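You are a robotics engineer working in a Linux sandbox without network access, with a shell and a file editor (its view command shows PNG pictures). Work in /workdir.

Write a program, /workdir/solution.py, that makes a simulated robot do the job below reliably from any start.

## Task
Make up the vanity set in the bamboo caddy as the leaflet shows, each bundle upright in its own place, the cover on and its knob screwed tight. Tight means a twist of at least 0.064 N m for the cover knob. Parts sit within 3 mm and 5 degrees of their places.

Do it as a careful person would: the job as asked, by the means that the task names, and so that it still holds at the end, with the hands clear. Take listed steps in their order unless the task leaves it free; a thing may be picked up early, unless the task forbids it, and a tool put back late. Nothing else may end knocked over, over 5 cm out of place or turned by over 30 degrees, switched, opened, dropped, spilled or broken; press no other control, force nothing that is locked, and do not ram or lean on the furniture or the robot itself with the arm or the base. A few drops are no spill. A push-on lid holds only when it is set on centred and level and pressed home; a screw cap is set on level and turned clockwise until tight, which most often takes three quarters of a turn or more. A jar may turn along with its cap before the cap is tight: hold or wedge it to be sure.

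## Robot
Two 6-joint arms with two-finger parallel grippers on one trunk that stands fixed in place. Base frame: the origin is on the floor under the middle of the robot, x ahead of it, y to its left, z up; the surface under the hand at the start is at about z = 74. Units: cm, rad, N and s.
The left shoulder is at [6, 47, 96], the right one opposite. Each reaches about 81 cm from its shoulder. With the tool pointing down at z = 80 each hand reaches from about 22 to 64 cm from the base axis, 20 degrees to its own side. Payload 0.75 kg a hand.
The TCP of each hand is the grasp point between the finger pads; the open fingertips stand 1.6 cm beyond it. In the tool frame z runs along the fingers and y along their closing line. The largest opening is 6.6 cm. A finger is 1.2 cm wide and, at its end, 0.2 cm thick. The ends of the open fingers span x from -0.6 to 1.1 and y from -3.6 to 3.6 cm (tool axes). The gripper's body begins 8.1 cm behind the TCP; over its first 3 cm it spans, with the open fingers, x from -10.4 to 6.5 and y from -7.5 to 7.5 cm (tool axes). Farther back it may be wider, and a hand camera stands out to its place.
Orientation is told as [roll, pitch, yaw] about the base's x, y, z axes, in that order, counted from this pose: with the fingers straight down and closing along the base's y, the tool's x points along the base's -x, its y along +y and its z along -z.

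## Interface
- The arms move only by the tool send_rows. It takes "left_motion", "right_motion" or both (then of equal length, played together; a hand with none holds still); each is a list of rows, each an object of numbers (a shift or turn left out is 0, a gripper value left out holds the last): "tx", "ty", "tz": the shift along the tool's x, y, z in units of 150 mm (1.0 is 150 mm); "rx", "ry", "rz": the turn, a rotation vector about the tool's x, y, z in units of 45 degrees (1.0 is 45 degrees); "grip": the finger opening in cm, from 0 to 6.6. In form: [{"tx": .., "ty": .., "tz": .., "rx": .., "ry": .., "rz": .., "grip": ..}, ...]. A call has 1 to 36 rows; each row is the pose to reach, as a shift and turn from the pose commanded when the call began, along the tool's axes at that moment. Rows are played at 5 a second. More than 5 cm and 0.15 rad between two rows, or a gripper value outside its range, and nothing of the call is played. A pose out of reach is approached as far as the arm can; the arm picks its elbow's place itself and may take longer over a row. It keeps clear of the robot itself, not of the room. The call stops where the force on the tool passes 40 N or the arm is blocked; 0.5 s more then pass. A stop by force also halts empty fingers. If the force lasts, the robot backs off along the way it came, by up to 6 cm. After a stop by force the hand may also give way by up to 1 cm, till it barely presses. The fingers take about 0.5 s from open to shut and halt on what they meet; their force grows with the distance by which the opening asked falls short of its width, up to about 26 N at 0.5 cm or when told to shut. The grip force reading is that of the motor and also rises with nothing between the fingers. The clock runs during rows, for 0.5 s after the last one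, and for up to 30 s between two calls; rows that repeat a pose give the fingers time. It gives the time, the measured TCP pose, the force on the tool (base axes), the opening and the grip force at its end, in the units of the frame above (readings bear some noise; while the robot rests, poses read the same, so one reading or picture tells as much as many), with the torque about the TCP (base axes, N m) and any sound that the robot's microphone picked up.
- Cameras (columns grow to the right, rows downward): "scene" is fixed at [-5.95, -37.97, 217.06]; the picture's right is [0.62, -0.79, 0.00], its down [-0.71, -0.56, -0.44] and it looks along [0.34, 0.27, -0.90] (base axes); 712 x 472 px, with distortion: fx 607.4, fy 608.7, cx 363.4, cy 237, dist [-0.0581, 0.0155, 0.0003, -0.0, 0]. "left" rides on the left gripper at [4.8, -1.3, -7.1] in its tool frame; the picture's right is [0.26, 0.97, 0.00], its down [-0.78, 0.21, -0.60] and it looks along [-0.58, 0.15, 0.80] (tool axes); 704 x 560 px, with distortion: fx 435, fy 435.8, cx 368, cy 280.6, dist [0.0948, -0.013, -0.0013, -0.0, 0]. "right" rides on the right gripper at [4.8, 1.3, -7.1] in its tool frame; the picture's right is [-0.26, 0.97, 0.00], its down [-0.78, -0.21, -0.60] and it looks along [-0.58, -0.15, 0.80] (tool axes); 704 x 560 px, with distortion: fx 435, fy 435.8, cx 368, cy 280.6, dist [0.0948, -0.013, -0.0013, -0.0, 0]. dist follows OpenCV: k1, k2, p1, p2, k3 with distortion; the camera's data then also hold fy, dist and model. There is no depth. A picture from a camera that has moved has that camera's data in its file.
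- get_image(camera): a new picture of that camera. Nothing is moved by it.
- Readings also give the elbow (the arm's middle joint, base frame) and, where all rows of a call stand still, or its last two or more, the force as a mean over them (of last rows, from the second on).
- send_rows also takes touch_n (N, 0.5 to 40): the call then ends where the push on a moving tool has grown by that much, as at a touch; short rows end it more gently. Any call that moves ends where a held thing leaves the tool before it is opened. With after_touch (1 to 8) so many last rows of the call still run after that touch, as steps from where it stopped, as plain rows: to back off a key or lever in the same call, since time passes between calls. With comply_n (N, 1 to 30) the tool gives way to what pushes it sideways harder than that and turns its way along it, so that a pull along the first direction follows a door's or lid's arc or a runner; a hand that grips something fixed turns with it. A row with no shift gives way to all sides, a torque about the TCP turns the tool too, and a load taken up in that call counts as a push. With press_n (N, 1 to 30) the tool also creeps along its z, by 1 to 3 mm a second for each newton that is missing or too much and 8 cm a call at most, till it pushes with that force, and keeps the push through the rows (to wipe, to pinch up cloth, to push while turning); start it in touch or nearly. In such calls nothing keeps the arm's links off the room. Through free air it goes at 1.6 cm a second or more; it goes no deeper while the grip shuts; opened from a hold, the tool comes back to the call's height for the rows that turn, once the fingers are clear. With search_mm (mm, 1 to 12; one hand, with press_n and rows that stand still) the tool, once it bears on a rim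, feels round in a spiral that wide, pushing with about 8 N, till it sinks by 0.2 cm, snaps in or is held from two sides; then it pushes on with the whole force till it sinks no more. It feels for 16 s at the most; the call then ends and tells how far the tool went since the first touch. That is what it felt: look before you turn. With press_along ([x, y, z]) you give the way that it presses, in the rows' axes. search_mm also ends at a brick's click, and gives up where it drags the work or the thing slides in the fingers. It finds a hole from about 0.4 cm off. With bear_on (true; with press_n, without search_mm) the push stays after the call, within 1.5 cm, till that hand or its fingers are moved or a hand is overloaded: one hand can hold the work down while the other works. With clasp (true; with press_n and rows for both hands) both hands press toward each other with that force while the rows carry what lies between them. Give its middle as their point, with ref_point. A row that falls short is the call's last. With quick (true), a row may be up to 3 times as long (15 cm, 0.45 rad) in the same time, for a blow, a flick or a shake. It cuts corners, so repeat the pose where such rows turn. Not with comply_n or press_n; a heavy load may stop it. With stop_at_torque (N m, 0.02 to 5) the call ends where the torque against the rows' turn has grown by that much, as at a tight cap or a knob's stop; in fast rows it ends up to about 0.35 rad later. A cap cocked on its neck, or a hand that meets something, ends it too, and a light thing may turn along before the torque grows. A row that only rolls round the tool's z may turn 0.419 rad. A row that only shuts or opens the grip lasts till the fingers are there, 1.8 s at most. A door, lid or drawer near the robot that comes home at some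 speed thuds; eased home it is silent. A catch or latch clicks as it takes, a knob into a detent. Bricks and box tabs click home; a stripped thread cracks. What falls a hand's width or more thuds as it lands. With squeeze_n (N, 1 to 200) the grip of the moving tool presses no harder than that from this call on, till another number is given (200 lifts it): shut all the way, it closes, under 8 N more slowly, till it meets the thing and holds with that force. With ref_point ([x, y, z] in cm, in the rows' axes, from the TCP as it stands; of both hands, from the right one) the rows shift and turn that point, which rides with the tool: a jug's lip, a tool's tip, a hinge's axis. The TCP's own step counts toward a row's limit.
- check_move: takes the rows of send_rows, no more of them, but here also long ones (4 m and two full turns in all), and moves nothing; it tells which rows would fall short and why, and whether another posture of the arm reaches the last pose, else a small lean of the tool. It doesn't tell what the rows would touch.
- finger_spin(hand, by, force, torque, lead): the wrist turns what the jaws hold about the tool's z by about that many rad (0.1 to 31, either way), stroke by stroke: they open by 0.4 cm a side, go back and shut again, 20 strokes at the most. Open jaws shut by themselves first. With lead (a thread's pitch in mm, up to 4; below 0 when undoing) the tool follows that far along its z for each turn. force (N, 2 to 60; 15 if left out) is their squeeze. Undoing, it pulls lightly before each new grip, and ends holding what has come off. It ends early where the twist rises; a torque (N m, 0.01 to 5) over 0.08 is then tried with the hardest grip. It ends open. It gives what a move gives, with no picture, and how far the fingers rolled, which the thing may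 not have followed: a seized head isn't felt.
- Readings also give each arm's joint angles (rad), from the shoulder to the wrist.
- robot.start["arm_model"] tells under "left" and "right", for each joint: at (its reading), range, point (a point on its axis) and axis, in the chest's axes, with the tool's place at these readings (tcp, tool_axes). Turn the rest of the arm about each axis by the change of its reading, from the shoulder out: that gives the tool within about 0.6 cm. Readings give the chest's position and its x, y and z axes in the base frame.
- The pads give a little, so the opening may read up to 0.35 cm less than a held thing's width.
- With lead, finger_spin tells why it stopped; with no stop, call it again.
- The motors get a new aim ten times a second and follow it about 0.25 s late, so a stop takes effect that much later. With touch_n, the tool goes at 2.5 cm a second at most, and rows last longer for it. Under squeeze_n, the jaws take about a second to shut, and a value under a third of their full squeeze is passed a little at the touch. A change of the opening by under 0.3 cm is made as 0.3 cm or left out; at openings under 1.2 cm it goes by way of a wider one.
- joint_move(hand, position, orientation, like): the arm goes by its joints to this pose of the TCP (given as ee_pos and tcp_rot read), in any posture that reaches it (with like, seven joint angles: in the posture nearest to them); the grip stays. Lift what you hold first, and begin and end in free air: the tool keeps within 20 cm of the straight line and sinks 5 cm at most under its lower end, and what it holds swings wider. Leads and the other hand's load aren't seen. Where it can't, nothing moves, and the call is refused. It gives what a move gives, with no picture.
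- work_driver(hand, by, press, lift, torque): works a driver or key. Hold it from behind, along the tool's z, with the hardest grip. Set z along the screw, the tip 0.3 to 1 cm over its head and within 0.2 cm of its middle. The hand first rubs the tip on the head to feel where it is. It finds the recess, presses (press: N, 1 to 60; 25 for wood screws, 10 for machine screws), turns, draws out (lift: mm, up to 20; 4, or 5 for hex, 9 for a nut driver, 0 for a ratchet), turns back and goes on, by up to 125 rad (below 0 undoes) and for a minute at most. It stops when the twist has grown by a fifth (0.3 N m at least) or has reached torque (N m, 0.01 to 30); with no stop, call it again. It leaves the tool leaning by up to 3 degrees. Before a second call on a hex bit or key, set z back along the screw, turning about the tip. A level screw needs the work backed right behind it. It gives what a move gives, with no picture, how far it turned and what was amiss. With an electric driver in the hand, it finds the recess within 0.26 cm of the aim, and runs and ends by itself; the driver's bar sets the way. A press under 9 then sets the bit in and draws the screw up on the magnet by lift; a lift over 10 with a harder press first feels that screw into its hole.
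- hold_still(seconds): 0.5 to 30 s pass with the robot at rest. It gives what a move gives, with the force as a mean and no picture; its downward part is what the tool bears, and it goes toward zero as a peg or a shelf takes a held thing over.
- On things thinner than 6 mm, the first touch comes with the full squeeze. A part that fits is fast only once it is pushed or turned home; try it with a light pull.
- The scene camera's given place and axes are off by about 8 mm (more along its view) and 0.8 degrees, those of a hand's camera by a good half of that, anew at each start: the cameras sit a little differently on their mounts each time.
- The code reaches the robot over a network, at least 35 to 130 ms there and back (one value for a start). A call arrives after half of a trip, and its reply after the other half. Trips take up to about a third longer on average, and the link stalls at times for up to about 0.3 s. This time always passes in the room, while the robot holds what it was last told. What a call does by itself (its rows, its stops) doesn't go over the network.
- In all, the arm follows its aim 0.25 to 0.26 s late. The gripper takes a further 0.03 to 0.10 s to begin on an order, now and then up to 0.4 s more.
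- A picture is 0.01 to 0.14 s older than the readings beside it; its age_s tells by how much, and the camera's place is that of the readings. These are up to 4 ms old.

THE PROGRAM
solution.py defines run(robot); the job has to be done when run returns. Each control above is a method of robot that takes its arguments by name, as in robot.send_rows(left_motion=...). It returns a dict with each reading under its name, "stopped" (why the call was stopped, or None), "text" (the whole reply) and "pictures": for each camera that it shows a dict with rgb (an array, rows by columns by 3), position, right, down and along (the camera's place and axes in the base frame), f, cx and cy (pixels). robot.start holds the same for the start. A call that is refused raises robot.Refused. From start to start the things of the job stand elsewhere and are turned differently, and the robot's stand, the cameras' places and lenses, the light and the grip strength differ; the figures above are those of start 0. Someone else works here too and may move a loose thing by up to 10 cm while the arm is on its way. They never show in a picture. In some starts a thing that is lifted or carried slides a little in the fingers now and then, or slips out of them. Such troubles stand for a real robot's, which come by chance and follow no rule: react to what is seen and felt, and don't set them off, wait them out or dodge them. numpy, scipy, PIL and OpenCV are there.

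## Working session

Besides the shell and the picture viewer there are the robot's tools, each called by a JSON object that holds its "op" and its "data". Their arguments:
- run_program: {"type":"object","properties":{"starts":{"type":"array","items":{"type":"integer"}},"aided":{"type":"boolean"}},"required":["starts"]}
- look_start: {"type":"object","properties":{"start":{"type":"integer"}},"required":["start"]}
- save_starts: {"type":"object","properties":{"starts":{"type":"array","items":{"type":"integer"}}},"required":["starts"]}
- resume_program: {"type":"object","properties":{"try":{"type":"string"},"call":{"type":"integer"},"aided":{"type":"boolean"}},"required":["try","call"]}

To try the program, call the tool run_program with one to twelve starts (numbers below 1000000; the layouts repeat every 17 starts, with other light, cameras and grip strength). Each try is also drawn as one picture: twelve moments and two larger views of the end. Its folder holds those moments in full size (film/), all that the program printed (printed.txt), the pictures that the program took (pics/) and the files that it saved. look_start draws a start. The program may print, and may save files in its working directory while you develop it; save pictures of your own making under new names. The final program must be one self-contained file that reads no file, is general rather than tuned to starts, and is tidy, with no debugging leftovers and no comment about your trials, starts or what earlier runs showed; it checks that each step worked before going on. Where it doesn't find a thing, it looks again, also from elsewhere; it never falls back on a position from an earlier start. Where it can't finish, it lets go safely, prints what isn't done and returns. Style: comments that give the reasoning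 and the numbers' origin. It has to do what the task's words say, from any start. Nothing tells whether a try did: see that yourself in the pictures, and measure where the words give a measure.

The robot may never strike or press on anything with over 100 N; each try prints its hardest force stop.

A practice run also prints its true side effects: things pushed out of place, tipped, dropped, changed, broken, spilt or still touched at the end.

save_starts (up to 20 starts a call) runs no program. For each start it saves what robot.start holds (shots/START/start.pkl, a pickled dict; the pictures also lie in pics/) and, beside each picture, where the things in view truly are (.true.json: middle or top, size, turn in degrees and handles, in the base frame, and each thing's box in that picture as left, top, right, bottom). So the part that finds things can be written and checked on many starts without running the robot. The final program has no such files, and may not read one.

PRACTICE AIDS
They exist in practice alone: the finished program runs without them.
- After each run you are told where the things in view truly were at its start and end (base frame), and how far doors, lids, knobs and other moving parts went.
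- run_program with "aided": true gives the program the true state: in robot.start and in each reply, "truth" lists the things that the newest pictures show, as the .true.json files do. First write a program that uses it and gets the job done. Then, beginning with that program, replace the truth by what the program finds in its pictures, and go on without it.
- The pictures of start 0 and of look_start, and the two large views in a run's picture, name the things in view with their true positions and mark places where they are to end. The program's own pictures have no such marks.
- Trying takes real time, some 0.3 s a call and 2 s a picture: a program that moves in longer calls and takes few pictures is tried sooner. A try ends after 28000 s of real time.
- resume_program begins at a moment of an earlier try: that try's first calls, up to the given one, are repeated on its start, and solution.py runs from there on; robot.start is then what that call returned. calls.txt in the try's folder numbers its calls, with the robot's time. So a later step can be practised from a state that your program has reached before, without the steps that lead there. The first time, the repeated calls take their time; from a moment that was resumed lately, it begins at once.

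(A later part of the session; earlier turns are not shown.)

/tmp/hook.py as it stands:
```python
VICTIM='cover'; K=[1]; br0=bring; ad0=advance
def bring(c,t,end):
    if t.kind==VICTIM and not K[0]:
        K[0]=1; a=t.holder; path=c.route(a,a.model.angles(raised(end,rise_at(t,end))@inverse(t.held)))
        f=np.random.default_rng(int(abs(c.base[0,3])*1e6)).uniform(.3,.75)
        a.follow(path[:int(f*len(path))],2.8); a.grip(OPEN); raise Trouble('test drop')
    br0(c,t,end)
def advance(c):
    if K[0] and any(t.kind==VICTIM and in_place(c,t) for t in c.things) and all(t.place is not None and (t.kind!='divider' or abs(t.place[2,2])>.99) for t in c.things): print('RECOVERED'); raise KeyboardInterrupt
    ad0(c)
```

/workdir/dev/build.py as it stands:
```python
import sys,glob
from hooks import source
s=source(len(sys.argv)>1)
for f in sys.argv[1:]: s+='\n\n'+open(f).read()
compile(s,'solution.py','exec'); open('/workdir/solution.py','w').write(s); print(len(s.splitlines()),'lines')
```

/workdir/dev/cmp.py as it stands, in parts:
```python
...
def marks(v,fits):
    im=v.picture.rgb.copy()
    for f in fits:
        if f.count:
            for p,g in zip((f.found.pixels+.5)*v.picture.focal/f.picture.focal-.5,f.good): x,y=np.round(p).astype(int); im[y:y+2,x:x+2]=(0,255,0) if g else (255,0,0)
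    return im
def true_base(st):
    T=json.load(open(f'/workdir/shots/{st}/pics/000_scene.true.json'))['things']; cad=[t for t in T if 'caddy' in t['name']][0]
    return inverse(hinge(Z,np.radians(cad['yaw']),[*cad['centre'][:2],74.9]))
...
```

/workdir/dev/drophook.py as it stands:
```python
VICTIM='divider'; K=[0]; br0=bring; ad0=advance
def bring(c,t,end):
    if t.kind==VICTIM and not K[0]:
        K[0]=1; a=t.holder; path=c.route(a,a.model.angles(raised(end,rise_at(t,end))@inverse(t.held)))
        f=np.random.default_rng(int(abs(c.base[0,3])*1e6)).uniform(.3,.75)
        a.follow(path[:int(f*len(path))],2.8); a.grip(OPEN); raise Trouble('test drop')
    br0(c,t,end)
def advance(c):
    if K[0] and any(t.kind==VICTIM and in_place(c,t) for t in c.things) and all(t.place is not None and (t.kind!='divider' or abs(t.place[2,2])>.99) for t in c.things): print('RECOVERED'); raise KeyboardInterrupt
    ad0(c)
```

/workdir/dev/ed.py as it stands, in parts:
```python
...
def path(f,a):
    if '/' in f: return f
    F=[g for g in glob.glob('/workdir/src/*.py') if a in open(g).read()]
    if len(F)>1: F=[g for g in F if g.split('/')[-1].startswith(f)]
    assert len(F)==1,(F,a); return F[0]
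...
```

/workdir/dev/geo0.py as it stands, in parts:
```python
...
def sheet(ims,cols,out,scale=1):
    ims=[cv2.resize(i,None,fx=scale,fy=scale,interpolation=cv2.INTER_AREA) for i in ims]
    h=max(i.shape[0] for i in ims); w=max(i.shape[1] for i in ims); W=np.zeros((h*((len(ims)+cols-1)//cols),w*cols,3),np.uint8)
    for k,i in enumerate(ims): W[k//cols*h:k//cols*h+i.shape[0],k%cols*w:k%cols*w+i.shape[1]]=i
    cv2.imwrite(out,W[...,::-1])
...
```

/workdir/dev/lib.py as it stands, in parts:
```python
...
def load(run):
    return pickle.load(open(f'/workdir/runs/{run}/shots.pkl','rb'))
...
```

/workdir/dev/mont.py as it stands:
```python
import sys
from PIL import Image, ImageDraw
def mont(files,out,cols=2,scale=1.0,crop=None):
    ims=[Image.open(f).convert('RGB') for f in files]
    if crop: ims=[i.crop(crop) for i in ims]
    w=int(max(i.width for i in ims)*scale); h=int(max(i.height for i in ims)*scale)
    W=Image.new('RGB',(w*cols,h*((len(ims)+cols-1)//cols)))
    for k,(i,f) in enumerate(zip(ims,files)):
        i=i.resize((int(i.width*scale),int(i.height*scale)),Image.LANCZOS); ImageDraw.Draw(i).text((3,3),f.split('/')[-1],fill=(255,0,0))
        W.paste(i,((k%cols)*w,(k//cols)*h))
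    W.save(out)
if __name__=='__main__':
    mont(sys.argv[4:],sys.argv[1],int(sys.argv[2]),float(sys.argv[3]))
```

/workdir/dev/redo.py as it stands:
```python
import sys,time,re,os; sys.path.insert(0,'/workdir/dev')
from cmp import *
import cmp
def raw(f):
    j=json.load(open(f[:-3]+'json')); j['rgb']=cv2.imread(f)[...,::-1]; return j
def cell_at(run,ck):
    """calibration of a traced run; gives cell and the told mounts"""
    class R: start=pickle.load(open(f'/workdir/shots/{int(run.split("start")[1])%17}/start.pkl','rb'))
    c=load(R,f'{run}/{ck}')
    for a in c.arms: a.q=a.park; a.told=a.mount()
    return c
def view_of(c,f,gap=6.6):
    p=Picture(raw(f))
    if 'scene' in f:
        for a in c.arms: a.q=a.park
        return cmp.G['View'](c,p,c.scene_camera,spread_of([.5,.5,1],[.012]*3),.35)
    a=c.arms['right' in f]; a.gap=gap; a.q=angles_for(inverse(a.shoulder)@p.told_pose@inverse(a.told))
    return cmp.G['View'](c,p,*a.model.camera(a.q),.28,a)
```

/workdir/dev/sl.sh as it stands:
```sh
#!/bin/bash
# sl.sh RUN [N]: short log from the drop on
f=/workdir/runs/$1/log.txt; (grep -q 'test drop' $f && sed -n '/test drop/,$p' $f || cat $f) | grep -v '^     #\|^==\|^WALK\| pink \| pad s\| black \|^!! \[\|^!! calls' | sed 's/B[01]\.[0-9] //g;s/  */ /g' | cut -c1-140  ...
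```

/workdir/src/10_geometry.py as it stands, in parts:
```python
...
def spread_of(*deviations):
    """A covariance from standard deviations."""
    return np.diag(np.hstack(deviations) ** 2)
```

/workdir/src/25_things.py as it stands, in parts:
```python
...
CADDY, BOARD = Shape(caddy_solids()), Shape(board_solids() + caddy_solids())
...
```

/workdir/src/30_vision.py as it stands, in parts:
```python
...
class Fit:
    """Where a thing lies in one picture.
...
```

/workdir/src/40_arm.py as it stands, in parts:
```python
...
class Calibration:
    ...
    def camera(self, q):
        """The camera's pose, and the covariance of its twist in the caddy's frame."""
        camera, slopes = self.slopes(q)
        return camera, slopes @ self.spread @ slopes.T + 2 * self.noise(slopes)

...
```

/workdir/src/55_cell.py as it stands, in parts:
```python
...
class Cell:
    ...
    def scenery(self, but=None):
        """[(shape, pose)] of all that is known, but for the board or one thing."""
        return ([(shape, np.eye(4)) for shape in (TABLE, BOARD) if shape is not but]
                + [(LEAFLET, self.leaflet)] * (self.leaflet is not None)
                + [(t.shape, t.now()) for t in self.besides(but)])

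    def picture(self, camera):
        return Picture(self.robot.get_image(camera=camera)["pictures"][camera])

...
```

{"op": "resume_program", "data": {"try": "069_start170134", "call": 265, "aided": true}}

```text
start 170134: the program ran to its end; ended at 658 s after 84 calls; force stops 0; side effects: none; picture: runs/072_start170134/film.png
truly, at the start (base frame, cm): divider middle [44.9, -10.2, 78.5], turned -95.0 degrees; divider middle [44.4, -16.1, 78.5], turned -95.0 degrees; pink swab bundle middle [39.2, 27.9, 78.6], turned 125.0 degrees; blue banded pad stack middle [57.5, 18.0, 78.3], turned 56.0 degrees; black swab bundle middle [28.0, -2.2, 78.6], turned 149.0 degrees; clear cover middle [51.8, 4.2, 78.3], turned -95.0 degrees; cover knob middle [38.6, -11.1, 76.2], turned 171.0 degrees; bamboo caddy middle [41.4, 5.2, 76.9], turned -95.0 degrees; vanity set kitting board middle [42.4, 5.1, 75.2], turned -95.0 degrees; vanity set leaflet middle [76.3, -6.2, 87.3], turned -112.0 degrees
truly, at the end (base frame, cm): divider middle [41.6, 7.7, 78.8], turned -95.0 degrees; divider middle [41.1, 2.7, 78.8], turned -95.0 degrees; pink swab bundle middle [41.9, 10.1, 79.2], turned 88.0 degrees; blue banded pad stack middle [41.5, 5.3, 78.9], turned -18.0 degrees; black swab bundle middle [40.9, 0.3, 79.2], turned -125.0 degrees; clear cover middle [41.3, 5.2, 81.5], turned 85.0 degrees; cover knob middle [38.6, -11.1, 76.2], turned 171.0 degrees; bamboo caddy middle [41.4, 5.2, 76.9], turned -95.0 degrees; vanity set kitting board middle [42.4, 5.1, 75.2], turned -95.0 degrees; vanity set leaflet middle [76.3, -6.2, 87.3], turned -112.0 degrees
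RECOVERED
ABORT
['pin 1,1/88', 'blu -1,1/-18', 'bla -1,-1/-125']
calls 348 robot 658s real 267s cpu 28 {'send_rows': 199, 'get_image': 40}
```

```bash
cd /workdir; sed "1s/SCREW=True/SCREW=False/;1s/MAXREC=12/MAXREC=7/" dev/trace.py > /tmp/trace.py; sed "s/uniform(.3,.75)/uniform(.15,.95)/" dev/drophook.py > /tmp/hook.py; python3 dev/build.py dev/aid.py /tmp/hook.py /tmp/trace.py
```

```text
2802 lines
```

{"op": "run_program", "data": {"starts": [170135,170136,170137,170138,170139,170140,170141,170142], "aided": true}}

```text
start 170135: the program ran to its end; ended at 386 s after 140 calls; force stops 0; side effects: none; picture: runs/073_start170135/film.png
truly, at the start (base frame, cm): divider middle [47.7, -15.9, 78.5], turned -88.0 degrees; divider middle [47.9, -21.9, 78.5], turned -88.0 degrees; pink swab bundle middle [45.4, 13.5, 78.6], turned 73.0 degrees; blue banded pad stack middle [55.4, 13.3, 78.3], turned -99.0 degrees; black swab bundle middle [31.8, 15.0, 78.6], turned -109.0 degrees; clear cover middle [58.0, -5.9, 78.3], turned -82.0 degrees; cover knob middle [23.8, -16.9, 75.3], turned 61.0 degrees; bamboo caddy middle [42.2, -1.1, 76.9], turned -88.0 degrees; vanity set kitting board middle [43.2, -1.0, 75.2], turned -88.0 degrees; vanity set leaflet middle [77.6, 10.8, 87.3], turned -77.0 degrees
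truly, at the end (base frame, cm): divider middle [42.0, 1.5, 78.8], turned -88.0 degrees; divider middle [47.9, -21.9, 78.5], turned -88.0 degrees; pink swab bundle middle [45.4, 13.5, 78.6], turned 73.0 degrees; blue banded pad stack middle [55.4, 13.3, 78.3], turned -99.0 degrees; black swab bundle middle [31.8, 15.0, 78.6], turned -109.0 degrees; clear cover middle [58.0, -5.9, 78.3], turned -82.0 degrees; cover knob middle [23.8, -16.9, 75.3], turned 61.0 degrees; bamboo caddy middle [42.1, -1.0, 76.9], turned -88.0 degrees; vanity set kitting board middle [43.2, -1.0, 75.2], turned -88.0 degrees; vanity set leaflet middle [77.6, 10.8, 87.3], turned -77.0 degrees
test drop
the left divider cannot be set down as it is held
RECOVERED
ABORT
[]
calls 140 robot 385s real 802s cpu 104 {'send_rows': 529, 'get_image': 57}

start 170136: the program ran to its end; ended at 665 s after 233 calls; force stops 0; side effects: none; picture: runs/073_start170136/film.png
truly, at the start (base frame, cm): divider middle [47.9, -21.4, 78.5], turned -95.0 degrees; divider middle [47.4, -27.4, 78.5], turned -95.0 degrees; pink swab bundle middle [46.9, 18.6, 78.6], turned 121.0 degrees; blue banded pad stack middle [62.0, -24.7, 76.3], turned 83.0 degrees; black swab bundle middle [35.3, -15.1, 78.6], turned -142.0 degrees; clear cover middle [58.0, -9.7, 78.3], turned 70.0 degrees; cover knob middle [41.5, 9.9, 76.2], turned -27.0 degrees; bamboo caddy middle [44.3, -6.1, 76.9], turned -95.0 degrees; vanity set kitting board middle [45.3, -6.1, 75.2], turned -95.0 degrees
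truly, at the end (base frame, cm): divider middle [50.1, -15.4, 75.1], turned 171.0 degrees; divider middle [47.4, -27.4, 78.5], turned -95.0 degrees; pink swab bundle middle [46.9, 18.6, 78.6], turned 121.0 degrees; blue banded pad stack middle [62.0, -24.7, 76.3], turned 83.0 degrees; black swab bundle middle [35.3, -15.1, 78.6], turned -142.0 degrees; clear cover middle [35.0, 0.7, 78.3], turned 86.0 degrees; cover knob middle [41.5, 9.9, 76.2], turned -27.0 degrees
test drop
the board is not where it was
the board is not where it was
no arm can take the left divider as it lies
the board is not where it was
the board is not where it was
the board is not where it was
the board is not where it was
ABORT
[]
calls 233 robot 665s real 1318s cpu 275 {'send_rows': 718, 'get_image': 199}

start 170137: the program ran to its end; ended at 612 s after 232 calls; force stops 0; side effects: none; picture: runs/073_start170137/film.png
truly, at the start (base frame, cm): divider middle [54.2, -13.2, 78.5], turned -96.0 degrees; divider middle [53.5, -19.1, 78.5], turned -96.0 degrees; pink swab bundle middle [44.3, 18.2, 78.6], turned 120.0 degrees; blue banded pad stack middle [74.1, 18.7, 75.8], turned 85.0 degrees; black swab bundle middle [37.9, 10.5, 78.6], turned -63.0 degrees; clear cover middle [65.0, -7.1, 78.3], turned 89.0 degrees; cover knob middle [39.9, -15.6, 76.2], turned 145.0 degrees; bamboo caddy middle [50.9, 2.3, 76.9], turned -96.0 degrees; vanity set kitting board middle [51.9, 2.2, 75.2], turned -96.0 degrees
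truly, at the end (base frame, cm): divider middle [57.6, -0.1, 75.1], turned -115.0 degrees; divider middle [53.5, -19.1, 78.5], turned -96.0 degrees; pink swab bundle middle [44.3, 18.2, 78.6], turned 120.0 degrees; blue banded pad stack middle [74.1, 18.7, 75.8], turned 85.0 degrees; black swab bundle middle [37.9, 10.5, 78.6], turned -63.0 degrees; clear cover middle [65.0, -7.1, 78.3], turned 89.0 degrees; cover knob middle [39.9, -15.6, 76.2], turned 145.0 degrees; bamboo caddy middle [50.9, 2.3, 76.9], turned -96.0 degrees; vanity set kitting board middle [51.9, 2.2, 75.2], turned -96.0 degrees; vanity set leaflet middle [85.4, -8.9, 87.3], turned -100.0 degrees
test drop
no arm can take the left divider as it lies
no arm can take the left divider as it lies
no arm can take the left divider as it lies
no arm can take the left divider as it lies
the right divider is not found
no arm can take the left divider as it lies
no arm can take the left divider as it lies
ABORT
[]
calls 232 robot 612s real 1088s cpu 124 {'send_rows': 714, 'get_image': 130}

start 170138: the program ran to its end; ended at 927 s after 371 calls; force stops 0; side effects: none; picture: runs/073_start170138/film.png
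truly, at the start (base frame, cm): divider middle [58.0, -19.6, 78.5], turned -84.0 degrees; divider middle [58.6, -25.6, 78.5], turned -84.0 degrees; pink swab bundle middle [38.8, 0.9, 78.6], turned -151.0 degrees; blue banded pad stack middle [58.5, 13.4, 78.3], turned 99.0 degrees; black swab bundle middle [41.1, 12.7, 78.6], turned -176.0 degrees; clear cover middle [62.1, -0.2, 78.3], turned 76.0 degrees; cover knob middle [41.3, -13.0, 76.2], turned -64.0 degrees; bamboo caddy middle [51.5, -5.2, 76.9], turned -84.0 degrees; vanity set kitting board middle [52.5, -5.1, 75.2], turned -84.0 degrees
truly, at the end (base frame, cm): divider middle [51.2, -3.3, 79.1], turned 61.0 degrees; divider middle [58.6, -25.6, 78.5], turned -84.0 degrees; pink swab bundle middle [38.8, 0.9, 78.6], turned -151.0 degrees; blue banded pad stack middle [58.5, 13.4, 78.3], turned 99.0 degrees; black swab bundle middle [41.1, 12.7, 78.6], turned -176.0 degrees; clear cover middle [62.1, -0.2, 78.3], turned 76.0 degrees; cover knob middle [41.3, -13.0, 76.2], turned -64.0 degrees; bamboo caddy middle [51.5, -5.2, 76.9], turned -84.0 degrees; vanity set kitting board middle [52.5, -5.1, 75.2], turned -84.0 degrees
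test drop
the right divider is not found
the right divider is not found
the right divider is not found
the right divider is not found
no arm can take the left divider as it lies
the right divider is not found
the right divider is not found
ABORT
[]
calls 371 robot 926s real 1512s cpu 136 {'send_rows': 1076, 'get_image': 187}

start 170139: the program ran to its end; ended at 779 s after 300 calls; force stops 0; side effects: none; picture: runs/073_start170139/film.png
truly, at the start (base frame, cm): divider middle [49.2, -13.7, 78.5], turned -87.0 degrees; divider middle [49.6, -19.7, 78.5], turned -87.0 degrees; pink swab bundle middle [30.6, 12.2, 78.6], turned 175.0 degrees; blue banded pad stack middle [57.4, 17.7, 78.3], turned 51.0 degrees; black swab bundle middle [46.4, 17.7, 78.6], turned -122.0 degrees; clear cover middle [53.9, 1.6, 78.3], turned -87.0 degrees; cover knob middle [31.9, -15.0, 76.2], turned 95.0 degrees; bamboo caddy middle [43.4, 1.0, 76.9], turned -87.0 degrees; vanity set kitting board middle [44.4, 1.0, 75.2], turned -87.0 degrees
truly, at the end (base frame, cm): divider middle [43.5, -1.6, 78.8], turned 93.0 degrees; divider middle [43.1, 3.3, 78.8], turned -87.0 degrees; pink swab bundle middle [30.5, 12.2, 78.6], turned 175.0 degrees; blue banded pad stack middle [57.3, 17.5, 78.3], turned 50.0 degrees; black swab bundle middle [46.3, 17.6, 78.6], turned -122.0 degrees; clear cover middle [53.8, 1.5, 78.3], turned -87.0 degrees; cover knob middle [31.6, -15.0, 76.2], turned 95.0 degrees; bamboo caddy middle [43.3, 0.9, 76.9], turned -87.0 degrees; vanity set kitting board middle [44.2, 0.9, 75.2], turned -87.0 degrees; vanity set leaflet middle [76.2, 1.3, 87.3], turned -75.0 degrees
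test drop
no arm can take the left divider as it lies
no arm can take the left divider as it lies
no arm can take the left divider as it lies
the right divider catches
RECOVERED
ABORT
[]
calls 300 robot 778s real 1588s cpu 226 {'send_rows': 1124, 'get_image': 118}

start 170140: the program ran to its end; ended at 238 s after 98 calls; force stops 0; side effects: none; picture: runs/073_start170140/film.png
truly, at the start (base frame, cm): divider middle [49.6, -22.0, 78.5], turned -94.0 degrees; divider middle [49.1, -27.9, 78.5], turned -94.0 degrees; pink swab bundle middle [43.6, 16.3, 78.6], turned 67.0 degrees; blue banded pad stack middle [57.1, 8.2, 78.3], turned 138.0 degrees; black swab bundle middle [32.2, -13.0, 78.6], turned -31.0 degrees; clear cover middle [60.6, -7.3, 78.3], turned -75.0 degrees; cover knob middle [34.3, -2.3, 76.2], turned -131.0 degrees; bamboo caddy middle [45.7, -6.6, 76.9], turned -94.0 degrees; vanity set kitting board middle [46.7, -6.7, 75.2], turned -94.0 degrees
truly, at the end (base frame, cm): divider middle [45.9, -4.1, 78.8], turned 86.0 degrees; divider middle [49.1, -27.9, 78.5], turned -94.0 degrees; pink swab bundle middle [43.6, 16.3, 78.6], turned 67.0 degrees; blue banded pad stack middle [57.1, 8.2, 78.3], turned 138.0 degrees; black swab bundle middle [32.2, -13.0, 78.6], turned -31.0 degrees; clear cover middle [60.6, -7.3, 78.3], turned -75.0 degrees; cover knob middle [34.3, -2.3, 76.2], turned -131.0 degrees; bamboo caddy middle [45.7, -6.6, 76.9], turned -94.0 degrees; vanity set kitting board middle [46.7, -6.7, 75.2], turned -94.0 degrees; vanity set leaflet middle [80.8, -1.0, 87.3], turned -87.0 degrees
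test drop
RECOVERED
ABORT
[]
calls 98 robot 238s real 564s cpu 61 {'send_rows': 342, 'get_image': 40}

start 170141: the program ran to its end; ended at 215 s after 94 calls; force stops 0; side effects: none; picture: runs/073_start170141/film.png
truly, at the start (base frame, cm): divider middle [51.0, -10.0, 78.5], turned -91.0 degrees; divider middle [50.9, -16.0, 78.5], turned -91.0 degrees; pink swab bundle middle [36.2, 0.3, 78.6], turned -135.0 degrees; blue banded pad stack middle [59.7, 25.1, 78.3], turned 17.0 degrees; black swab bundle middle [36.0, 29.6, 78.6], turned 80.0 degrees; clear cover middle [61.0, 8.4, 78.3], turned 123.0 degrees; cover knob middle [31.2, 23.2, 75.3], turned -15.0 degrees; bamboo caddy middle [46.2, 5.1, 76.9], turned -91.0 degrees; vanity set kitting board middle [47.2, 5.1, 75.2], turned -91.0 degrees
truly, at the end (base frame, cm): divider middle [46.3, 7.6, 78.8], turned -91.0 degrees; divider middle [50.9, -16.0, 78.5], turned -91.0 degrees; pink swab bundle middle [36.2, 0.3, 78.6], turned -135.0 degrees; blue banded pad stack middle [59.7, 25.1, 78.3], turned 17.0 degrees; black swab bundle middle [36.0, 29.6, 78.6], turned 80.0 degrees; clear cover middle [61.0, 8.4, 78.3], turned 123.0 degrees; cover knob middle [31.2, 23.2, 75.3], turned -15.0 degrees; bamboo caddy middle [46.2, 5.1, 76.9], turned -91.0 degrees; vanity set kitting board middle [47.2, 5.1, 75.2], turned -91.0 degrees; vanity set leaflet middle [81.1, -5.6, 87.3], turned -92.0 degrees
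test drop
RECOVERED
ABORT
[]
calls 94 robot 215s real 514s cpu 58 {'send_rows': 303, 'get_image': 36}

start 170142: the program ran to its end; ended at 224 s after 98 calls; force stops 0; side effects: none; picture: runs/073_start170142/film.png
truly, at the start (base frame, cm): divider middle [49.3, -13.1, 78.5], turned -88.0 degrees; divider middle [49.5, -19.1, 78.5], turned -88.0 degrees; pink swab bundle middle [37.8, 36.3, 75.8], turned -174.0 degrees; blue banded pad stack middle [64.8, -1.7, 77.4], turned -84.0 degrees; black swab bundle middle [33.4, 19.7, 78.6], turned -41.0 degrees; clear cover middle [59.3, 11.5, 78.3], turned -115.0 degrees; cover knob middle [41.7, -22.4, 76.2], turned -21.0 degrees; bamboo caddy middle [43.8, 1.7, 76.9], turned -88.0 degrees; vanity set kitting board middle [44.8, 1.8, 75.2], turned -88.0 degrees
truly, at the end (base frame, cm): divider middle [43.7, 4.2, 78.8], turned -88.0 degrees; divider middle [49.5, -19.1, 78.5], turned -88.0 degrees; pink swab bundle middle [37.8, 36.3, 75.8], turned -174.0 degrees; blue banded pad stack middle [64.8, -1.7, 77.4], turned -84.0 degrees; black swab bundle middle [33.4, 19.7, 78.6], turned -41.0 degrees; clear cover middle [59.3, 11.5, 78.3], turned -115.0 degrees; bamboo caddy middle [43.8, 1.7, 76.9], turned -88.0 degrees; vanity set kitting board middle [44.8, 1.8, 75.2], turned -88.0 degrees; vanity set leaflet middle [79.9, 6.1, 87.3], turned -86.0 degrees
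test drop
RECOVERED
ABORT
[]
calls 98 robot 224s real 521s cpu 55 {'send_rows': 322, 'get_image': 39}
```

```bash
cd /workdir; cp dev/bak/solution_068.py solution.py; for s in 36 37 38; do echo "--- $s"; dev/sl.sh 073_start1701$s 70 | grep -v '^v0' | cut -c1-100 | head -17; done; grep -n "board is not where" -B17 -A6 src/55_cell.py | cut -d- -f2-; grep -B3 -m2 'board is not where' runs/073_start170136/log.txt | cut -c1-140 | sed 's/  */ /g'
```

```text
--- 36
!! test drop
!! the board is not where it was
 -> 0.44 [21. 4.99 3.6 ] tilt(0.0,0.0) yaw -0.8
 -> 0.46 LOST
 -> 0.37 [-24.8 0.49 3.75] tilt(-0.0,0.0) yaw -22.3
 -> 0.43 [17.07 19.26 1.43] tilt(0.6,56.2) yaw 89.5
 -> 0.41 [ 9.79 -8.1 3.75] tilt(-0.0,0.0) yaw 26.3
 -> 0.53 [-15.73 -4.19 1.3 ] tilt(0.0,-0.0) yaw 79.7
 -> 0.52 [ 2.37 13.96 2.9 ] tilt(-0.0,-0.0) yaw -15.6
!! the board is not where it was
 -> 0.41 [20.98 4.91 3.6 ] tilt(0.0,0.0) yaw -1.7
 -> 0.52 [3.43 5.81 0.17] tilt(-57.2,-3.0) yaw 3.0
 -> 0.36 [-24.83 0.51 3.75] tilt(0.0,-0.0) yaw -50.8
 -> 0.50 [17.11 19.17 1.5 ] tilt(-0.7,56.4) yaw -89.3
 -> 0.35 [ 9.79 -8.09 3.75] tilt(0.0,0.0) yaw -53.2
 -> 0.56 [-15.72 -4.2 1.3 ] tilt(0.0,0.0) yaw 39.4
 -> 0.56 [ 2.45 13.92 2.9 ] tilt(-0.0,0.0) yaw -15.4
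--- 37
!! test drop
 -> 0.56 [1.65 6.95 0.17] tilt(-22.7,-52.6) yaw 66.6
 -> left divider NONE
!! no arm can take the left divider as it lies
 -> 0.47 [1.63 6.93 0.17] tilt(-22.7,-52.6) yaw 66.7
 -> left divider NONE
 -> None
!! no arm can take the left divider as it lies
 -> 0.47 LOST
 -> 0.60 [1.65 6.93 0.17] tilt(22.6,52.7) yaw 66.8
 -> left divider NONE
 -> None
!! no arm can take the left divider as it lies
 -> 0.60 LOST
 -> 0.35 [14.79 3.84 0.37] tilt(-1.2,-56.5) yaw -47.1
 -> left divider NONE
!! no arm can take the left divider as it lies
--- 38
!! test drop
 -> 0.46 LOST
!! the right divider is not found
 -> 0.46 LOST
!! the right divider is not found
 -> 0.46 LOST
!! the right divider is not found
 -> 0.46 LOST
!! the right divider is not found
 -> 0.36 [-2.75 1.08 2.75] tilt(-47.3,-32.4) yaw -74.8
 -> left divider NONE
!! no arm can take the left divider as it lies
 -> 0.36 LOST
!! the right divider is not found
 -> 0.36 LOST
!! the right divider is not found
!! ABORT
== advance #45 t130
== seek right divider #45 t130
 #46 r n21 q2 2.10 lag[ -1 2 -2 11 -4 -11] F[3. 1. 1.] M0.08 gap 6.59 [ 37.31 -13.52 27.11] 
!! the board is not where it was
--
 -> 0.52 [ 2.37 13.96 2.9 ] tilt(-0.0,-0.0) yaw -15.6
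== advance #81 t214
== seek right divider #81 t214
!! the board is not where it was
```

```bash
cd /workdir; cat src/60_survey.py; sed -n '/^class View/,/^class Cell/p' src/55_cell.py; a=runs/073_start170136/pics; ls $a | grep scene.png | tr '\n' ' '; python3 dev/mont.py /tmp/m.png 2 0.9 $(ls $a/*scene.png | sed -n '4p') $(ls runs/073_start170137/pics/*scene.png | sed -n '4p')
```

```text
# ---------------------------------------------------------------------------
# Looking around.
# ---------------------------------------------------------------------------

def overview(cell):
    """A view of the scene camera, with both arms out of its way; the board tells where that camera is."""
    for arm in cell.arms:
        cell.park(arm)
    view = View(cell, cell.picture("scene"), cell.scene_camera, spread_of([0.5, 0.5, 1], [0.012] * 3), 0.35)
    if not view.on_board or (cell.surveyed and length(view.board.twist[:2]) > 0.6):
        cell.surveyed = False
        raise Trouble("the board is not where it was")
    return view


def viewpoints(cell, arm, target, distance):
    """Random postures from which an arm's camera sees a point from at least a distance, and their merits."""
    count, mount = 1500, arm.model.mount
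    leans = turn(np.c_[cell.rng.uniform(-1.1, 1.1, (count, 2)), np.zeros(count)])
    axes = leans @ hinge(Z, cell.rng.uniform(-np.pi, np.pi, count))[:, :3, :3] @ FINGERS_DOWN
    # The fingers hide the picture's lower third, so the target is put above its middle.
    sight = axes @ mount[:3, :3] @ unit((0, -0.25, 1))
    far = distance * cell.rng.uniform(1, 1.4, (count, 1))
    q = arm.model.angles(pose(target - far * sight - axes @ mount[:3, 3], axes))
    good = within_range(q) & (np.abs(q[:, 3]) < 1.6) & (np.abs(q[:, 5]) < 2.4) & (q[:, 2] > 0.75)
    good &= sight[:, 2] < -0.55
    return q[good], -0.15 * length(q[good] - arm.q) - far[good, 0] / distance


def go_to_best(cell, arm, q, merit, grip=None):
    """Travel to the best of some postures that is well clear of everything. Tells whether there is one."""
    roomy = np.minimum(*cell.room(arm, q, cell.blocks())) > 3.5
    for choice in q[roomy][np.argsort(-merit[roomy])[:40]]:
        if cell.route(arm, choice) is not None:
            cell.travel(arm, choice, grip)
            return True
    return False


def look_at(cell, arm, target, distance, earlier, grip=None):
    """Look at a point from about a distance, in a posture unlike those of earlier views. Gives one view or none."""
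    q, merit = viewpoints(cell, arm, target, distance)
    merit += np.min([length((q - view.q) * (1, 1, 1, 0.7, 1, 0.4)) for view in earlier if view.arm is arm]
                    + [np.ones(len(q))], 0)
    return [cell.look(arm)] if go_to_best(cell, arm, q, merit, grip) else []


def post_lookout(cell, thing, end):
    """Bring the free hand's camera to where it sees a held part from the side, all the way down to its end.

    The holding hand's own camera cannot tell a part that has slid from one that has swung.
    """
    holder, arm = thing.holder, cell.other(thing.holder)
    target = (thing.now()[:3, 3] + end[:3, 3]) / 2
    q, merit = viewpoints(cell, arm, target, 26)
    eyes = (arm.model.tool(q) @ arm.model.mount)[:, :3, 3]
    sights = unit(target - eyes)
    merit += 1.5 * length(np.cross(sights, unit(target - (holder.tool @ holder.model.mount)[:3, 3]))) + sights[:, 2]
    merit += np.minimum(np.abs(sights @ holder.tool[:3, 1]), 0.5)  # a swing in the grip shows along its axis
    points = thing.skin()[::5]
    for i in np.argsort(-merit)[:80]:
        for place in (thing.now(), end):
            rays = carry(place, points) - eyes[i]
            screens = cell.scenery(thing)[2:] + [(hand_shape(holder.gap), place @ inverse(thing.held))]
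            merit[i] += np.mean(trace(screens, eyes[i], unit(rays))[0] > length(rays))
    cell.lookout = arm if go_to_best(cell, arm, q, merit, OPEN) else None


def seat_camera(cell, views):
    """Find the fingers' outlines, which tell where the camera sits on the hand.

    One view can take a finger's ridge for its outline, so each view's answer is tried in all.
    """
    model = views[0].arm.model

    def fits(mount, spread):
        return [Fit(view.picture, view.camera, finger_shape(view.gap), view.camera @ inverse(mount),
                    cell.scenery(), spread, cell.rng) for view in views]

    wide = 2 * adjoint(model.mount) @ model.PRIOR[18:, 18:] @ adjoint(model.mount).T
    guesses = [inverse(fit.sight()[0]) for fit in fits(model.mount, wide)]
    best = max((fits(guess, wide / 400) for guess in guesses), key=lambda tried: sum(fit.support for fit in tried))
    model.finger_sights = [fit.sight() for fit in best if fit.count > 40 and fit.support > 0.5]
    model.solve()


def sweep(cell, arm):
    """Views of an arm's half of the table, from unlike postures and with several finger gaps."""
    views = []
    for x, y, distance, gap in ((0, 2, 36, OPEN), (14, 4, 34, OPEN), (24, -8, 30, 4.0), (4, -10, 28, OPEN),
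                                (22, 14, 30, 3.0), (2, 12, 28, OPEN), (0, 0, 24, OPEN)):
        views += look_at(cell, arm, np.array([arm.sign * x, y, 2]), distance, views, gap)
    cell.park(arm)
    return views
class View:
    """A picture, its camera's pose, and the covariance of that pose's twist in the caddy's frame.

    Both are refined by the board if more than the share needed of its edges shows.
    """

    def __init__(self, cell, picture, camera, spread, needed, arm=None):
        self.picture, self.camera, self.spread, self.arm = picture, camera, spread, arm
        self.hands = [(hand_shape(a.gap), a.tool) for a in cell.arms]
        self.hands += [(LIMB, frame) for a in cell.arms if not arm for frame in a.model.frames(a.q)[1:3]]
        self.board = Fit(picture, camera, BOARD, np.eye(4), cell.scenery(BOARD) + self.hands, spread, cell.rng)
        self.on_board = self.board.count > 40 and self.board.support > needed
        if self.on_board:
            self.camera = inverse(self.board.sight()[0])
            self.spread = np.linalg.inv(self.board.information + self.board.stiffness)
        if arm:
            self.gap, self.q = arm.gap, arm.q
            self.hands[cell.arms.index(arm)] = hand_shape(arm.gap), self.camera @ inverse(arm.model.mount)


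class Sighting:
    """The twist by which a thing is off its expected place, from one view after the other.

    blurs holds for each view the covariance that its camera's own doubt adds to that twist.
    """

    def __init__(self, thing, place, prior, views, blurs, scenery, rng):
        self.twist, self.studs, spread = np.zeros(6), [], prior
        for view in views:
            others, here, blur = scenery + view.hands, nudge(place, self.twist), blurs[view]
            information, pull, trust = np.zeros((6, 6)), np.zeros(6), 1.0
            if thing.kind == "cover":
                stud = (Fit(view.picture, view.camera, thing.cap, here, others, spread + blur, rng) if thing.cap
                        else StudFit(view.picture, view.camera, here, others, spread + blur))
                self.studs.append(stud.support)
                if stud.support > 0.3:
                    information, pull = stud.information, stud.pull
                trust = 0.02  # its edges lie in bands 3 mm wide, and it is chance which side of them shows
            doubt = np.linalg.inv(np.linalg.inv(spread + blur) + information)
            shift = doubt @ pull
            fit = Fit(view.picture, view.camera, thing.shape, nudge(here, shift), others, doubt, rng)
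            if fit.count > 15 and fit.support > 0.28:
                information = information + trust * fit.information
                pull = pull + trust * (fit.pull + fit.information @ shift)
            blend = np.linalg.inv(np.eye(6) + information @ blur)
            spread = np.linalg.inv(np.linalg.inv(spread) + blend @ information)
            self.twist = self.twist + spread @ blend @ pull
        slop = spread_of([0.1 if thing.kind == "cover" else 0.02] * 3, [0.004] * 3)
        self.fits = [Fit(view.picture, view.camera, thing.shape, nudge(place, self.twist), scenery + view.hands,
                         blurs[view] + slop, None) for view in views]
        count = sum(fit.count for fit in self.fits)
        self.support = self.share = sum(fit.support * fit.count for fit in self.fits) / max(count, 30)
        if self.studs:  # the cover's faint edges are met by chance twice as often
            self.support = max(*self.studs, self.support / 2) + 0.02
        self.agreed = all(fit.support > 0.42 for fit in self.fits if fit.count > 25)
        self.merit = (sum(fit.merit for fit in self.fits) * (0.3 if self.studs else 1) + 30 * sum(self.studs)
                      - self.twist @ np.linalg.solve(prior, self.twist) / 2)


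class Cell:
000_scene.png 004_scene.png 005_scene.png 062_scene.png 065_scene.png 066_scene.png 103_scene.png 106_scene.png 107_scene.png 143_scene.png 146_scene.png 147_scene.png 150_scene.png 151_scene.png 185_scene.png 188_scene.png 189_scene.png 266_scene.png 
```

View /tmp/m.png

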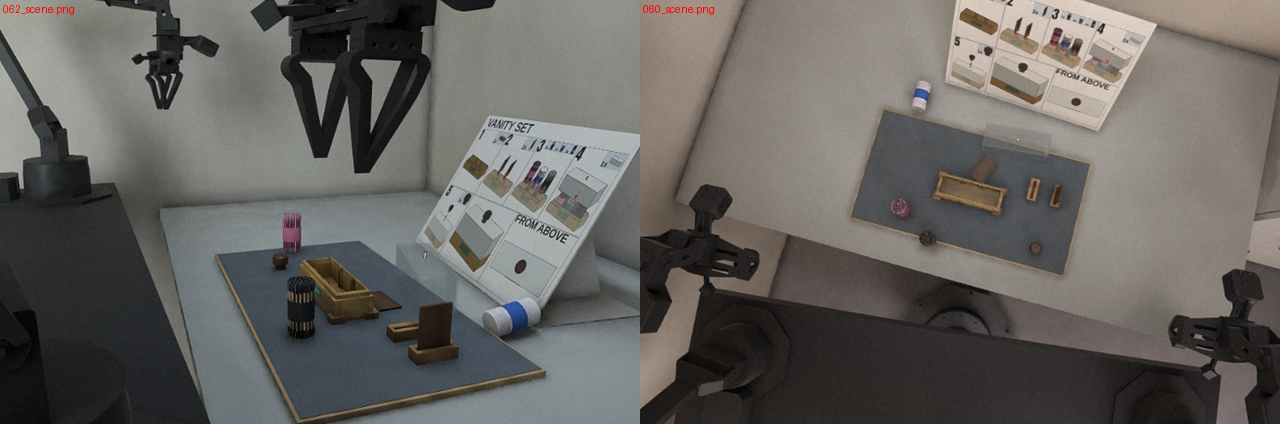

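```bash
cd /workdir; export OMP_NUM_THREADS=1 OPENBLAS_NUM_THREADS=1; ls runs/073_start170136 | grep '\.ck' | tr '\n' ' '; cat > /tmp/b.py <<'E'
import sys; sys.path.insert(0,'/workdir/dev')
from redo import *
run='073_start170136'
cks=sorted(int(os.path.basename(f)[2:-3]) for f in glob.glob(f'/workdir/runs/{run}/at*.ck'))
for ck in cks[1:2]+cks[2:5]:
    c=cell_at(run,f'at{ck}'); print(ck,c.scene_camera[:3,3])
    for n in ('005','062','103','143','150'):
        v=view_of(c,f'/workdir/runs/{run}/pics/{n}_scene.png'); print('  ',n,v.board.count,round(v.board.support,2),v.board.twist[:3],v.camera[:3,3].round(1))
E
python3 /tmp/b.py | sed 's/  */ /g'; sed -n '/^def find_board/,/^def /p' src/35_search.py
```

```text
at117.ck at156.ck at191.ck at223.ck at231.ck at34.ck at45.ck at81.ck 45 [ 77.07 -28.14 34.51]
 005 500 0.42 [ 0.88 -0.32 0.24] [ 75.3 -27.2 36.7]
 062 500 0.41 [ 0.81 -0.02 0.06] [ 75.1 -29. 36.1]
 103 500 0.44 [ 0.87 -0.3 0.23] [ 75.3 -27.3 36.7]
 143 500 0.45 [ 0.87 -0.32 0.24] [ 75.3 -27.1 36.8]
 150 500 0.41 [ 0.79 -0. 0.04] [ 75.2 -29. 36.1]
81 [ 77.21 -27.76 34.48]
 005 500 0.4 [ 0.78 -0.03 0.04] [ 75.2 -28.9 36.1]
 062 500 0.4 [ 0.83 -0.02 0.02] [ 75.2 -28.8 36.1]
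 103 500 0.39 [0.73 0. 0.01] [ 75.4 -28.8 36. ]
 143 500 0.43 [ 0.81 -0.29 0.21] [ 75.4 -26.9 36.8]
 150 500 0.43 [ 0.83 -0.29 0.21] [ 75.5 -26.8 36.8]
117 [ 77.11 -26.97 33.68]
 005 500 0.42 [ 0.83 -0.01 0.02] [ 75.1 -28.2 35.2]
 062 500 0.48 [ 0.93 -0.27 0.24] [ 75.1 -26.6 35.9]
 103 500 0.42 [ 0.91 -0.06 0.1 ] [ 74.9 -28.3 35.3]
 143 500 0.47 [ 0.89 -0.27 0.22] [ 75.1 -26.6 36. ]
 150 500 0.46 [ 0.92 -0.26 0.24] [ 75. -26.7 36. ]
156 [ 77.08 -27.61 34.28]
 005 500 0.45 [ 0.86 -0.31 0.23] [ 75.3 -26.9 36.5]
 062 500 0.43 [ 0.81 -0.28 0.21] [ 75.3 -26.7 36.5]
 103 500 0.43 [ 0.8 -0.28 0.2 ] [ 75.3 -26.8 36.5]
 143 500 0.46 [ 0.85 -0.31 0.23] [ 75.3 -26.8 36.5]
 150 500 0.42 [ 0.23 -0.04 0.05] [ 76.8 -27.5 34.5]
def find_board(picture, screens, rng):
    """The caddy's frame in the base frame. The mat is half as bright as the table around it.

    The arms are dark too, so what their screens cover is left out.
    """
    dark = -np.log(cv2.GaussianBlur(picture.smooth.mean(-1), (0, 0), 2) + picture.floor)
    rays = picture.rays(picture.grid(4)) @ picture.told_pose[:3, :3].T
    hidden = trace(screens, picture.told_pose[:3, 3], rays.reshape(-1, 3))[-1].reshape(rays.shape[:2]) >= 0
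    dark[cv2.resize(cv2.dilate(np.uint8(hidden), np.ones((5, 5))), picture.size) > 0] = np.nan

    def score(rows):
        seen = inverse(picture.told_pose) @ level_poses(rows, MAT_HEIGHT) @ pose((*BOARD_MIDDLE, 0))
        contrasts = [rim_contrast(picture, dark, seen, BOARD_HALF, band) for band in (0.7, 2.5)]
        return np.clip(np.nan_to_num(contrasts), -0.2, 0.4).mean((0, -1))

    return level_poses(climb(score, (25, -30, -2.2), (70, 30, -0.9), 20000, rng)[0], MAT_HEIGHT)


def find_leaflet(view, rng):
```

```bash
cd /workdir; export OMP_NUM_THREADS=1 OPENBLAS_NUM_THREADS=1; sed -n '/^class Fit/,/^class StudFit/p' src/30_vision.py | head -95; cat > /tmp/b.py <<'E'
import sys; sys.path.insert(0,'/workdir/dev')
from redo import *
run='073_start170136'; c=cell_at(run,'at45'); f=f'/workdir/runs/{run}/pics/062_scene.png'; v=view_of(c,f)
print((true_base(0)@v.picture.told_pose)[:3,3],c.scene_camera[:3,3],v.picture.focal,v.picture.dist)
ims=[]
for cam in (c.scene_camera,v.camera):
    F=Fit(v.picture,cam,BOARD,np.eye(4),c.scenery(BOARD)+v.hands,spread_of([.05]*3,[.001]*3),None); print(F.support,F.merit)
    im=(255*(v.picture.rgb/255.)**.7).astype(np.uint8); v.picture.rgb,old=im,v.picture.rgb; ims.append(marks(v,[F])[240:,220:630]); v.picture.rgb=old
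sheet(ims,2,scale=1.55)
E
python3 /tmp/b.py
```

```text
class Fit:
    """Where a thing lies in one picture.

    spread is the covariance of the twist by which it may be off the expected
    place. The result is that twist, the information that the edges gave about
    it, and the share of the edges that were found (support). Without rng there
    is no search, and the thing is only sought within a few pixels.
    """

    def __init__(self, picture, camera, shape, place, others, spread, rng):
        self.twist, self.information, self.pull = np.zeros(6), np.zeros((6, 6)), np.zeros(6)
        self.support, self.count, self.merit = 0.0, 0, 0.0
        self.camera, self.shape, self.place, self.others = camera, shape, place, others
        self.seen = inverse(camera) @ place
        # A rough outline is sought in a picture so coarse that it looks smooth.
        self.picture = picture.reduced(round(shape.roughness * picture.focal[0] / length(self.seen[:3, 3])))
        self.spread = spread + 1e-9 * np.eye(6)
        self.stiffness = np.linalg.inv(self.spread)
        if rng is None or self.search(rng):
            self.polish()

    def edges(self, blur, most):
        return Edges(self.picture, self.camera, self.shape, nudge(self.place, self.twist), self.others, blur, most)

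    def blur_for(self, edges, spread):
        jacobian = edges.jacobian(self.picture, nudge(self.seen, self.twist))
        return np.sqrt(np.einsum("ni,ij,nj->n", jacobian, spread, jacobian).mean())

    def search(self, rng):
        """Draw twists, keep the best and draw again around them, ever sharper."""
        edges = self.edges(1.0, 150)
        if len(edges) < 8:
            return False
        spread, elite, blur = self.spread * 1.5, self.twist[None], None
        width = self.blur_for(edges, spread)
        for stage in range(12):
            if width < 1.0:
                break
            level = next((b for b in (8, 4, 2) if width > 2.0 * b), 1)
            if level != blur or stage == 1:
                blur, edges = level, self.edges(min(level, 3), 150)
                if len(edges) < 8:
                    return False
            count = int(np.clip(150 * width, 300, 3000)) if stage == 0 else 500
            twists = np.vstack([elite, elite[rng.integers(len(elite), size=count)]
                                + rng.multivariate_normal(np.zeros(6), spread, count, method="eigh")])
            score = edges.scores(self.picture, nudge(self.seen, twists), blur)
            score -= 0.003 * np.einsum("ni,ij,nj->n", twists, self.stiffness, twists)
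            elite = twists[np.argsort(-score)[:12]]
            self.twist = elite[0]
            # The next draws stay wide in the directions that the picture says little about.
            jacobian = edges.jacobian(self.picture, nudge(self.seen, self.twist))
            width *= 0.55 if stage else 0.35
            spread = np.linalg.inv(2 * self.stiffness + 5 * jacobian.T @ jacobian / len(edges) / width ** 2)
        return True

    def polish(self):
        """Least squares on the edges' offsets, with outliers weighted down."""
        for reach, scale in ((4, 2.0), (3, 1.0), (2, 0.7)):
            edges = self.edges(1.0, 500)
            if len(edges) < 8:
                return
            offset, clearness = edges.locate(self.picture, reach)
            jacobian = edges.jacobian(self.picture, nudge(self.seen, self.twist))
            # Neighbours share their errors: 60 points at most count as independent, at 0.5 px each.
            worth = min(1.0, 60 / len(edges)) / 0.5 ** 2
            change = np.zeros(6)
            for _ in range(5):
                miss = offset - jacobian @ change
                weight = worth * clearness ** 2 / (1 + (miss / scale) ** 2) ** 2
                information = jacobian.T @ (weight[:, None] * jacobian)
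                pull = jacobian.T @ (weight * offset)
                change = np.linalg.solve(information + self.stiffness, pull - self.stiffness @ self.twist)
            self.information, self.pull = information, pull + information @ self.twist
            self.twist = self.twist + change
        good = (np.abs(offset - jacobian @ change) < 1.2) & (clearness > 0.4)
        self.support, self.count, self.merit = good.mean(), len(edges), (clearness * good - 0.15).sum()

    def sight(self):
        """The thing's pose from the camera, with the information and pull about a twist from there."""
        return nudge(self.seen, self.twist), self.information, self.pull - self.information @ self.twist


class StudFit:
[ 73.5  -27.88  32.13] [ 77.07 -28.14  34.51] [607.4 608.7] [-0.06  0.02  0.   -0.    0.  ]
0.37 62.84189620556543
0.438 82.90593652252753
```

View /tmp/s.png

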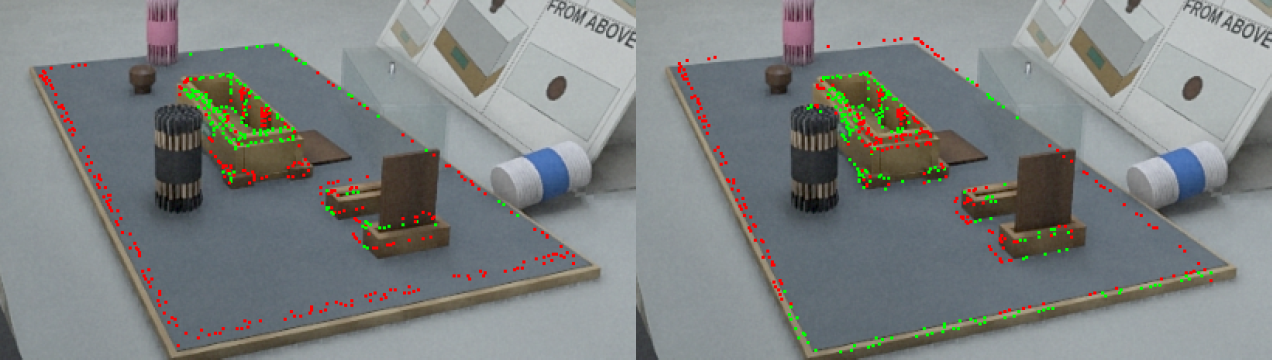

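```bash
cd /workdir; export OMP_NUM_THREADS=1 OPENBLAS_NUM_THREADS=1; ls shots | wc -l; python3 - <<'E'
import glob,json,pickle,numpy as np,os
out={}
for f in glob.glob('/workdir/shots/*/pics/000_scene.json')+glob.glob('/workdir/runs/*/pics/000_scene.json'):
    j=json.load(open(f)); s=int(f.split('/')[3].split('start')[-1]); out[s]=np.round(j['position']).astype(int).tolist()
print(len(out))
for l in range(17): print(l,sorted({tuple(np.round(np.array(v)/8).astype(int)*8) for s,v in out.items() if s%17==l}).__str__().replace('np.int64','').replace('(','').replace('), ',' ').replace(')','|')[:110])
low=[]
for d in glob.glob('/workdir/runs/*'):
    F=sorted(glob.glob(d+'/at*.ck'))
    if F:
        s=pickle.load(open(F[0],'rb')).get('scene')
        if s is not None and s[2,3]/np.linalg.norm(s[:3,3])<.6: low.append(os.path.basename(d)[9:])
print(low)
E
```

```text
77
85
0 [-24 -80 160| -8 -40 216| 8 -80 104| 32 16 176||]
1 [16 -24 208| 32 0 176| 32 8 176| 32 32 176| 40 32 176||]
2 [16 -32 184| 24 -24 168| 24 -16 176| 40 -32 176| 40 -8 176| 40 0 176||]
3 [8 -40 176| 8 -24 208| 24 -32 184| 24 -24 176| 32 -32 168| 32 -24 176||]
4 [8 -32 200| 16 8 176| 24 8 176| 24 24 168| 32 0 176||]
5 [-8 -8 208| -8 0 208| 8 0 208| 16 -16 176| 32 8 184| 32 16 184||]
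6 [-24 -136 200| 8 -16 208| 16 -16 168| 16 -16 192| 24 -56 144| 24 -16 192| 32 0 176||]
7 [0 -32 208| 8 0 208| 24 8 176| 32 -8 176||]
8 [16 -88 160| 16 8 176| 24 -16 200| 32 16 184||]
9 [24 -32 192| 40 16 176| 40 24 168||]
10 [-32 -72 192| 24 -16 192| 32 0 176| 40 24 176||]
11 [8 -32 200| 16 -32 208| 16 0 208| 24 0 176||]
12 [16 -48 184| 24 -16 176| 32 -16 192| 32 0 176||]
13 [8 -8 208| 16 -16 192| 24 0 176| 24 24 176||]
14 [8 24 168| 24 -16 168| 24 -8 176| 24 32 168||]
15 [16 8 176| 16 24 168| 24 24 176| 32 24 176||]
16 [8 16 208| 16 -32 208| 16 8 176| 16 24 168| 24 16 176| 32 -24 176||]
['170136']
```

{"op": "save_starts", "data": {"starts": [170136,500001,500002,500003,500004,500005,500006,500007,500008,500009,500010,500011,500012,500013,500014,500015,500016,500017,500018,500019]}}

```text
shots/170136: start.pkl, pics/000_scene.true.json, pics/000_right.true.json, pics/000_left.true.json
shots/500001: start.pkl, pics/000_scene.true.json, pics/000_right.true.json, pics/000_left.true.json
shots/500002: start.pkl, pics/000_scene.true.json, pics/000_right.true.json, pics/000_left.true.json
shots/500003: start.pkl, pics/000_scene.true.json, pics/000_right.true.json, pics/000_left.true.json
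shots/500004: start.pkl, pics/000_scene.true.json, pics/000_right.true.json, pics/000_left.true.json
shots/500005: start.pkl, pics/000_scene.true.json, pics/000_right.true.json, pics/000_left.true.json
shots/500006: start.pkl, pics/000_scene.true.json, pics/000_right.true.json, pics/000_left.true.json
shots/500007: start.pkl, pics/000_scene.true.json, pics/000_right.true.json, pics/000_left.true.json
shots/500008: start.pkl, pics/000_scene.true.json, pics/000_right.true.json, pics/000_left.true.json
shots/500009: start.pkl, pics/000_scene.true.json, pics/000_right.true.json, pics/000_left.true.json
shots/500010: start.pkl, pics/000_scene.true.json, pics/000_right.true.json, pics/000_left.true.json
shots/500011: start.pkl, pics/000_scene.true.json, pics/000_right.true.json, pics/000_left.true.json
shots/500012: start.pkl, pics/000_scene.true.json, pics/000_right.true.json, pics/000_left.true.json
shots/500013: start.pkl, pics/000_scene.true.json, pics/000_right.true.json, pics/000_left.true.json
shots/500014: start.pkl, pics/000_scene.true.json, pics/000_right.true.json, pics/000_left.true.json
shots/500015: start.pkl, pics/000_scene.true.json, pics/000_right.true.json, pics/000_left.true.json
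shots/500016: start.pkl, pics/000_scene.true.json, pics/000_right.true.json, pics/000_left.true.json
shots/500017: start.pkl, pics/000_scene.true.json, pics/000_right.true.json, pics/000_left.true.json
shots/500018: start.pkl, pics/000_scene.true.json, pics/000_right.true.json, pics/000_left.true.json
shots/500019: start.pkl, pics/000_scene.true.json, pics/000_right.true.json, pics/000_left.true.json
```

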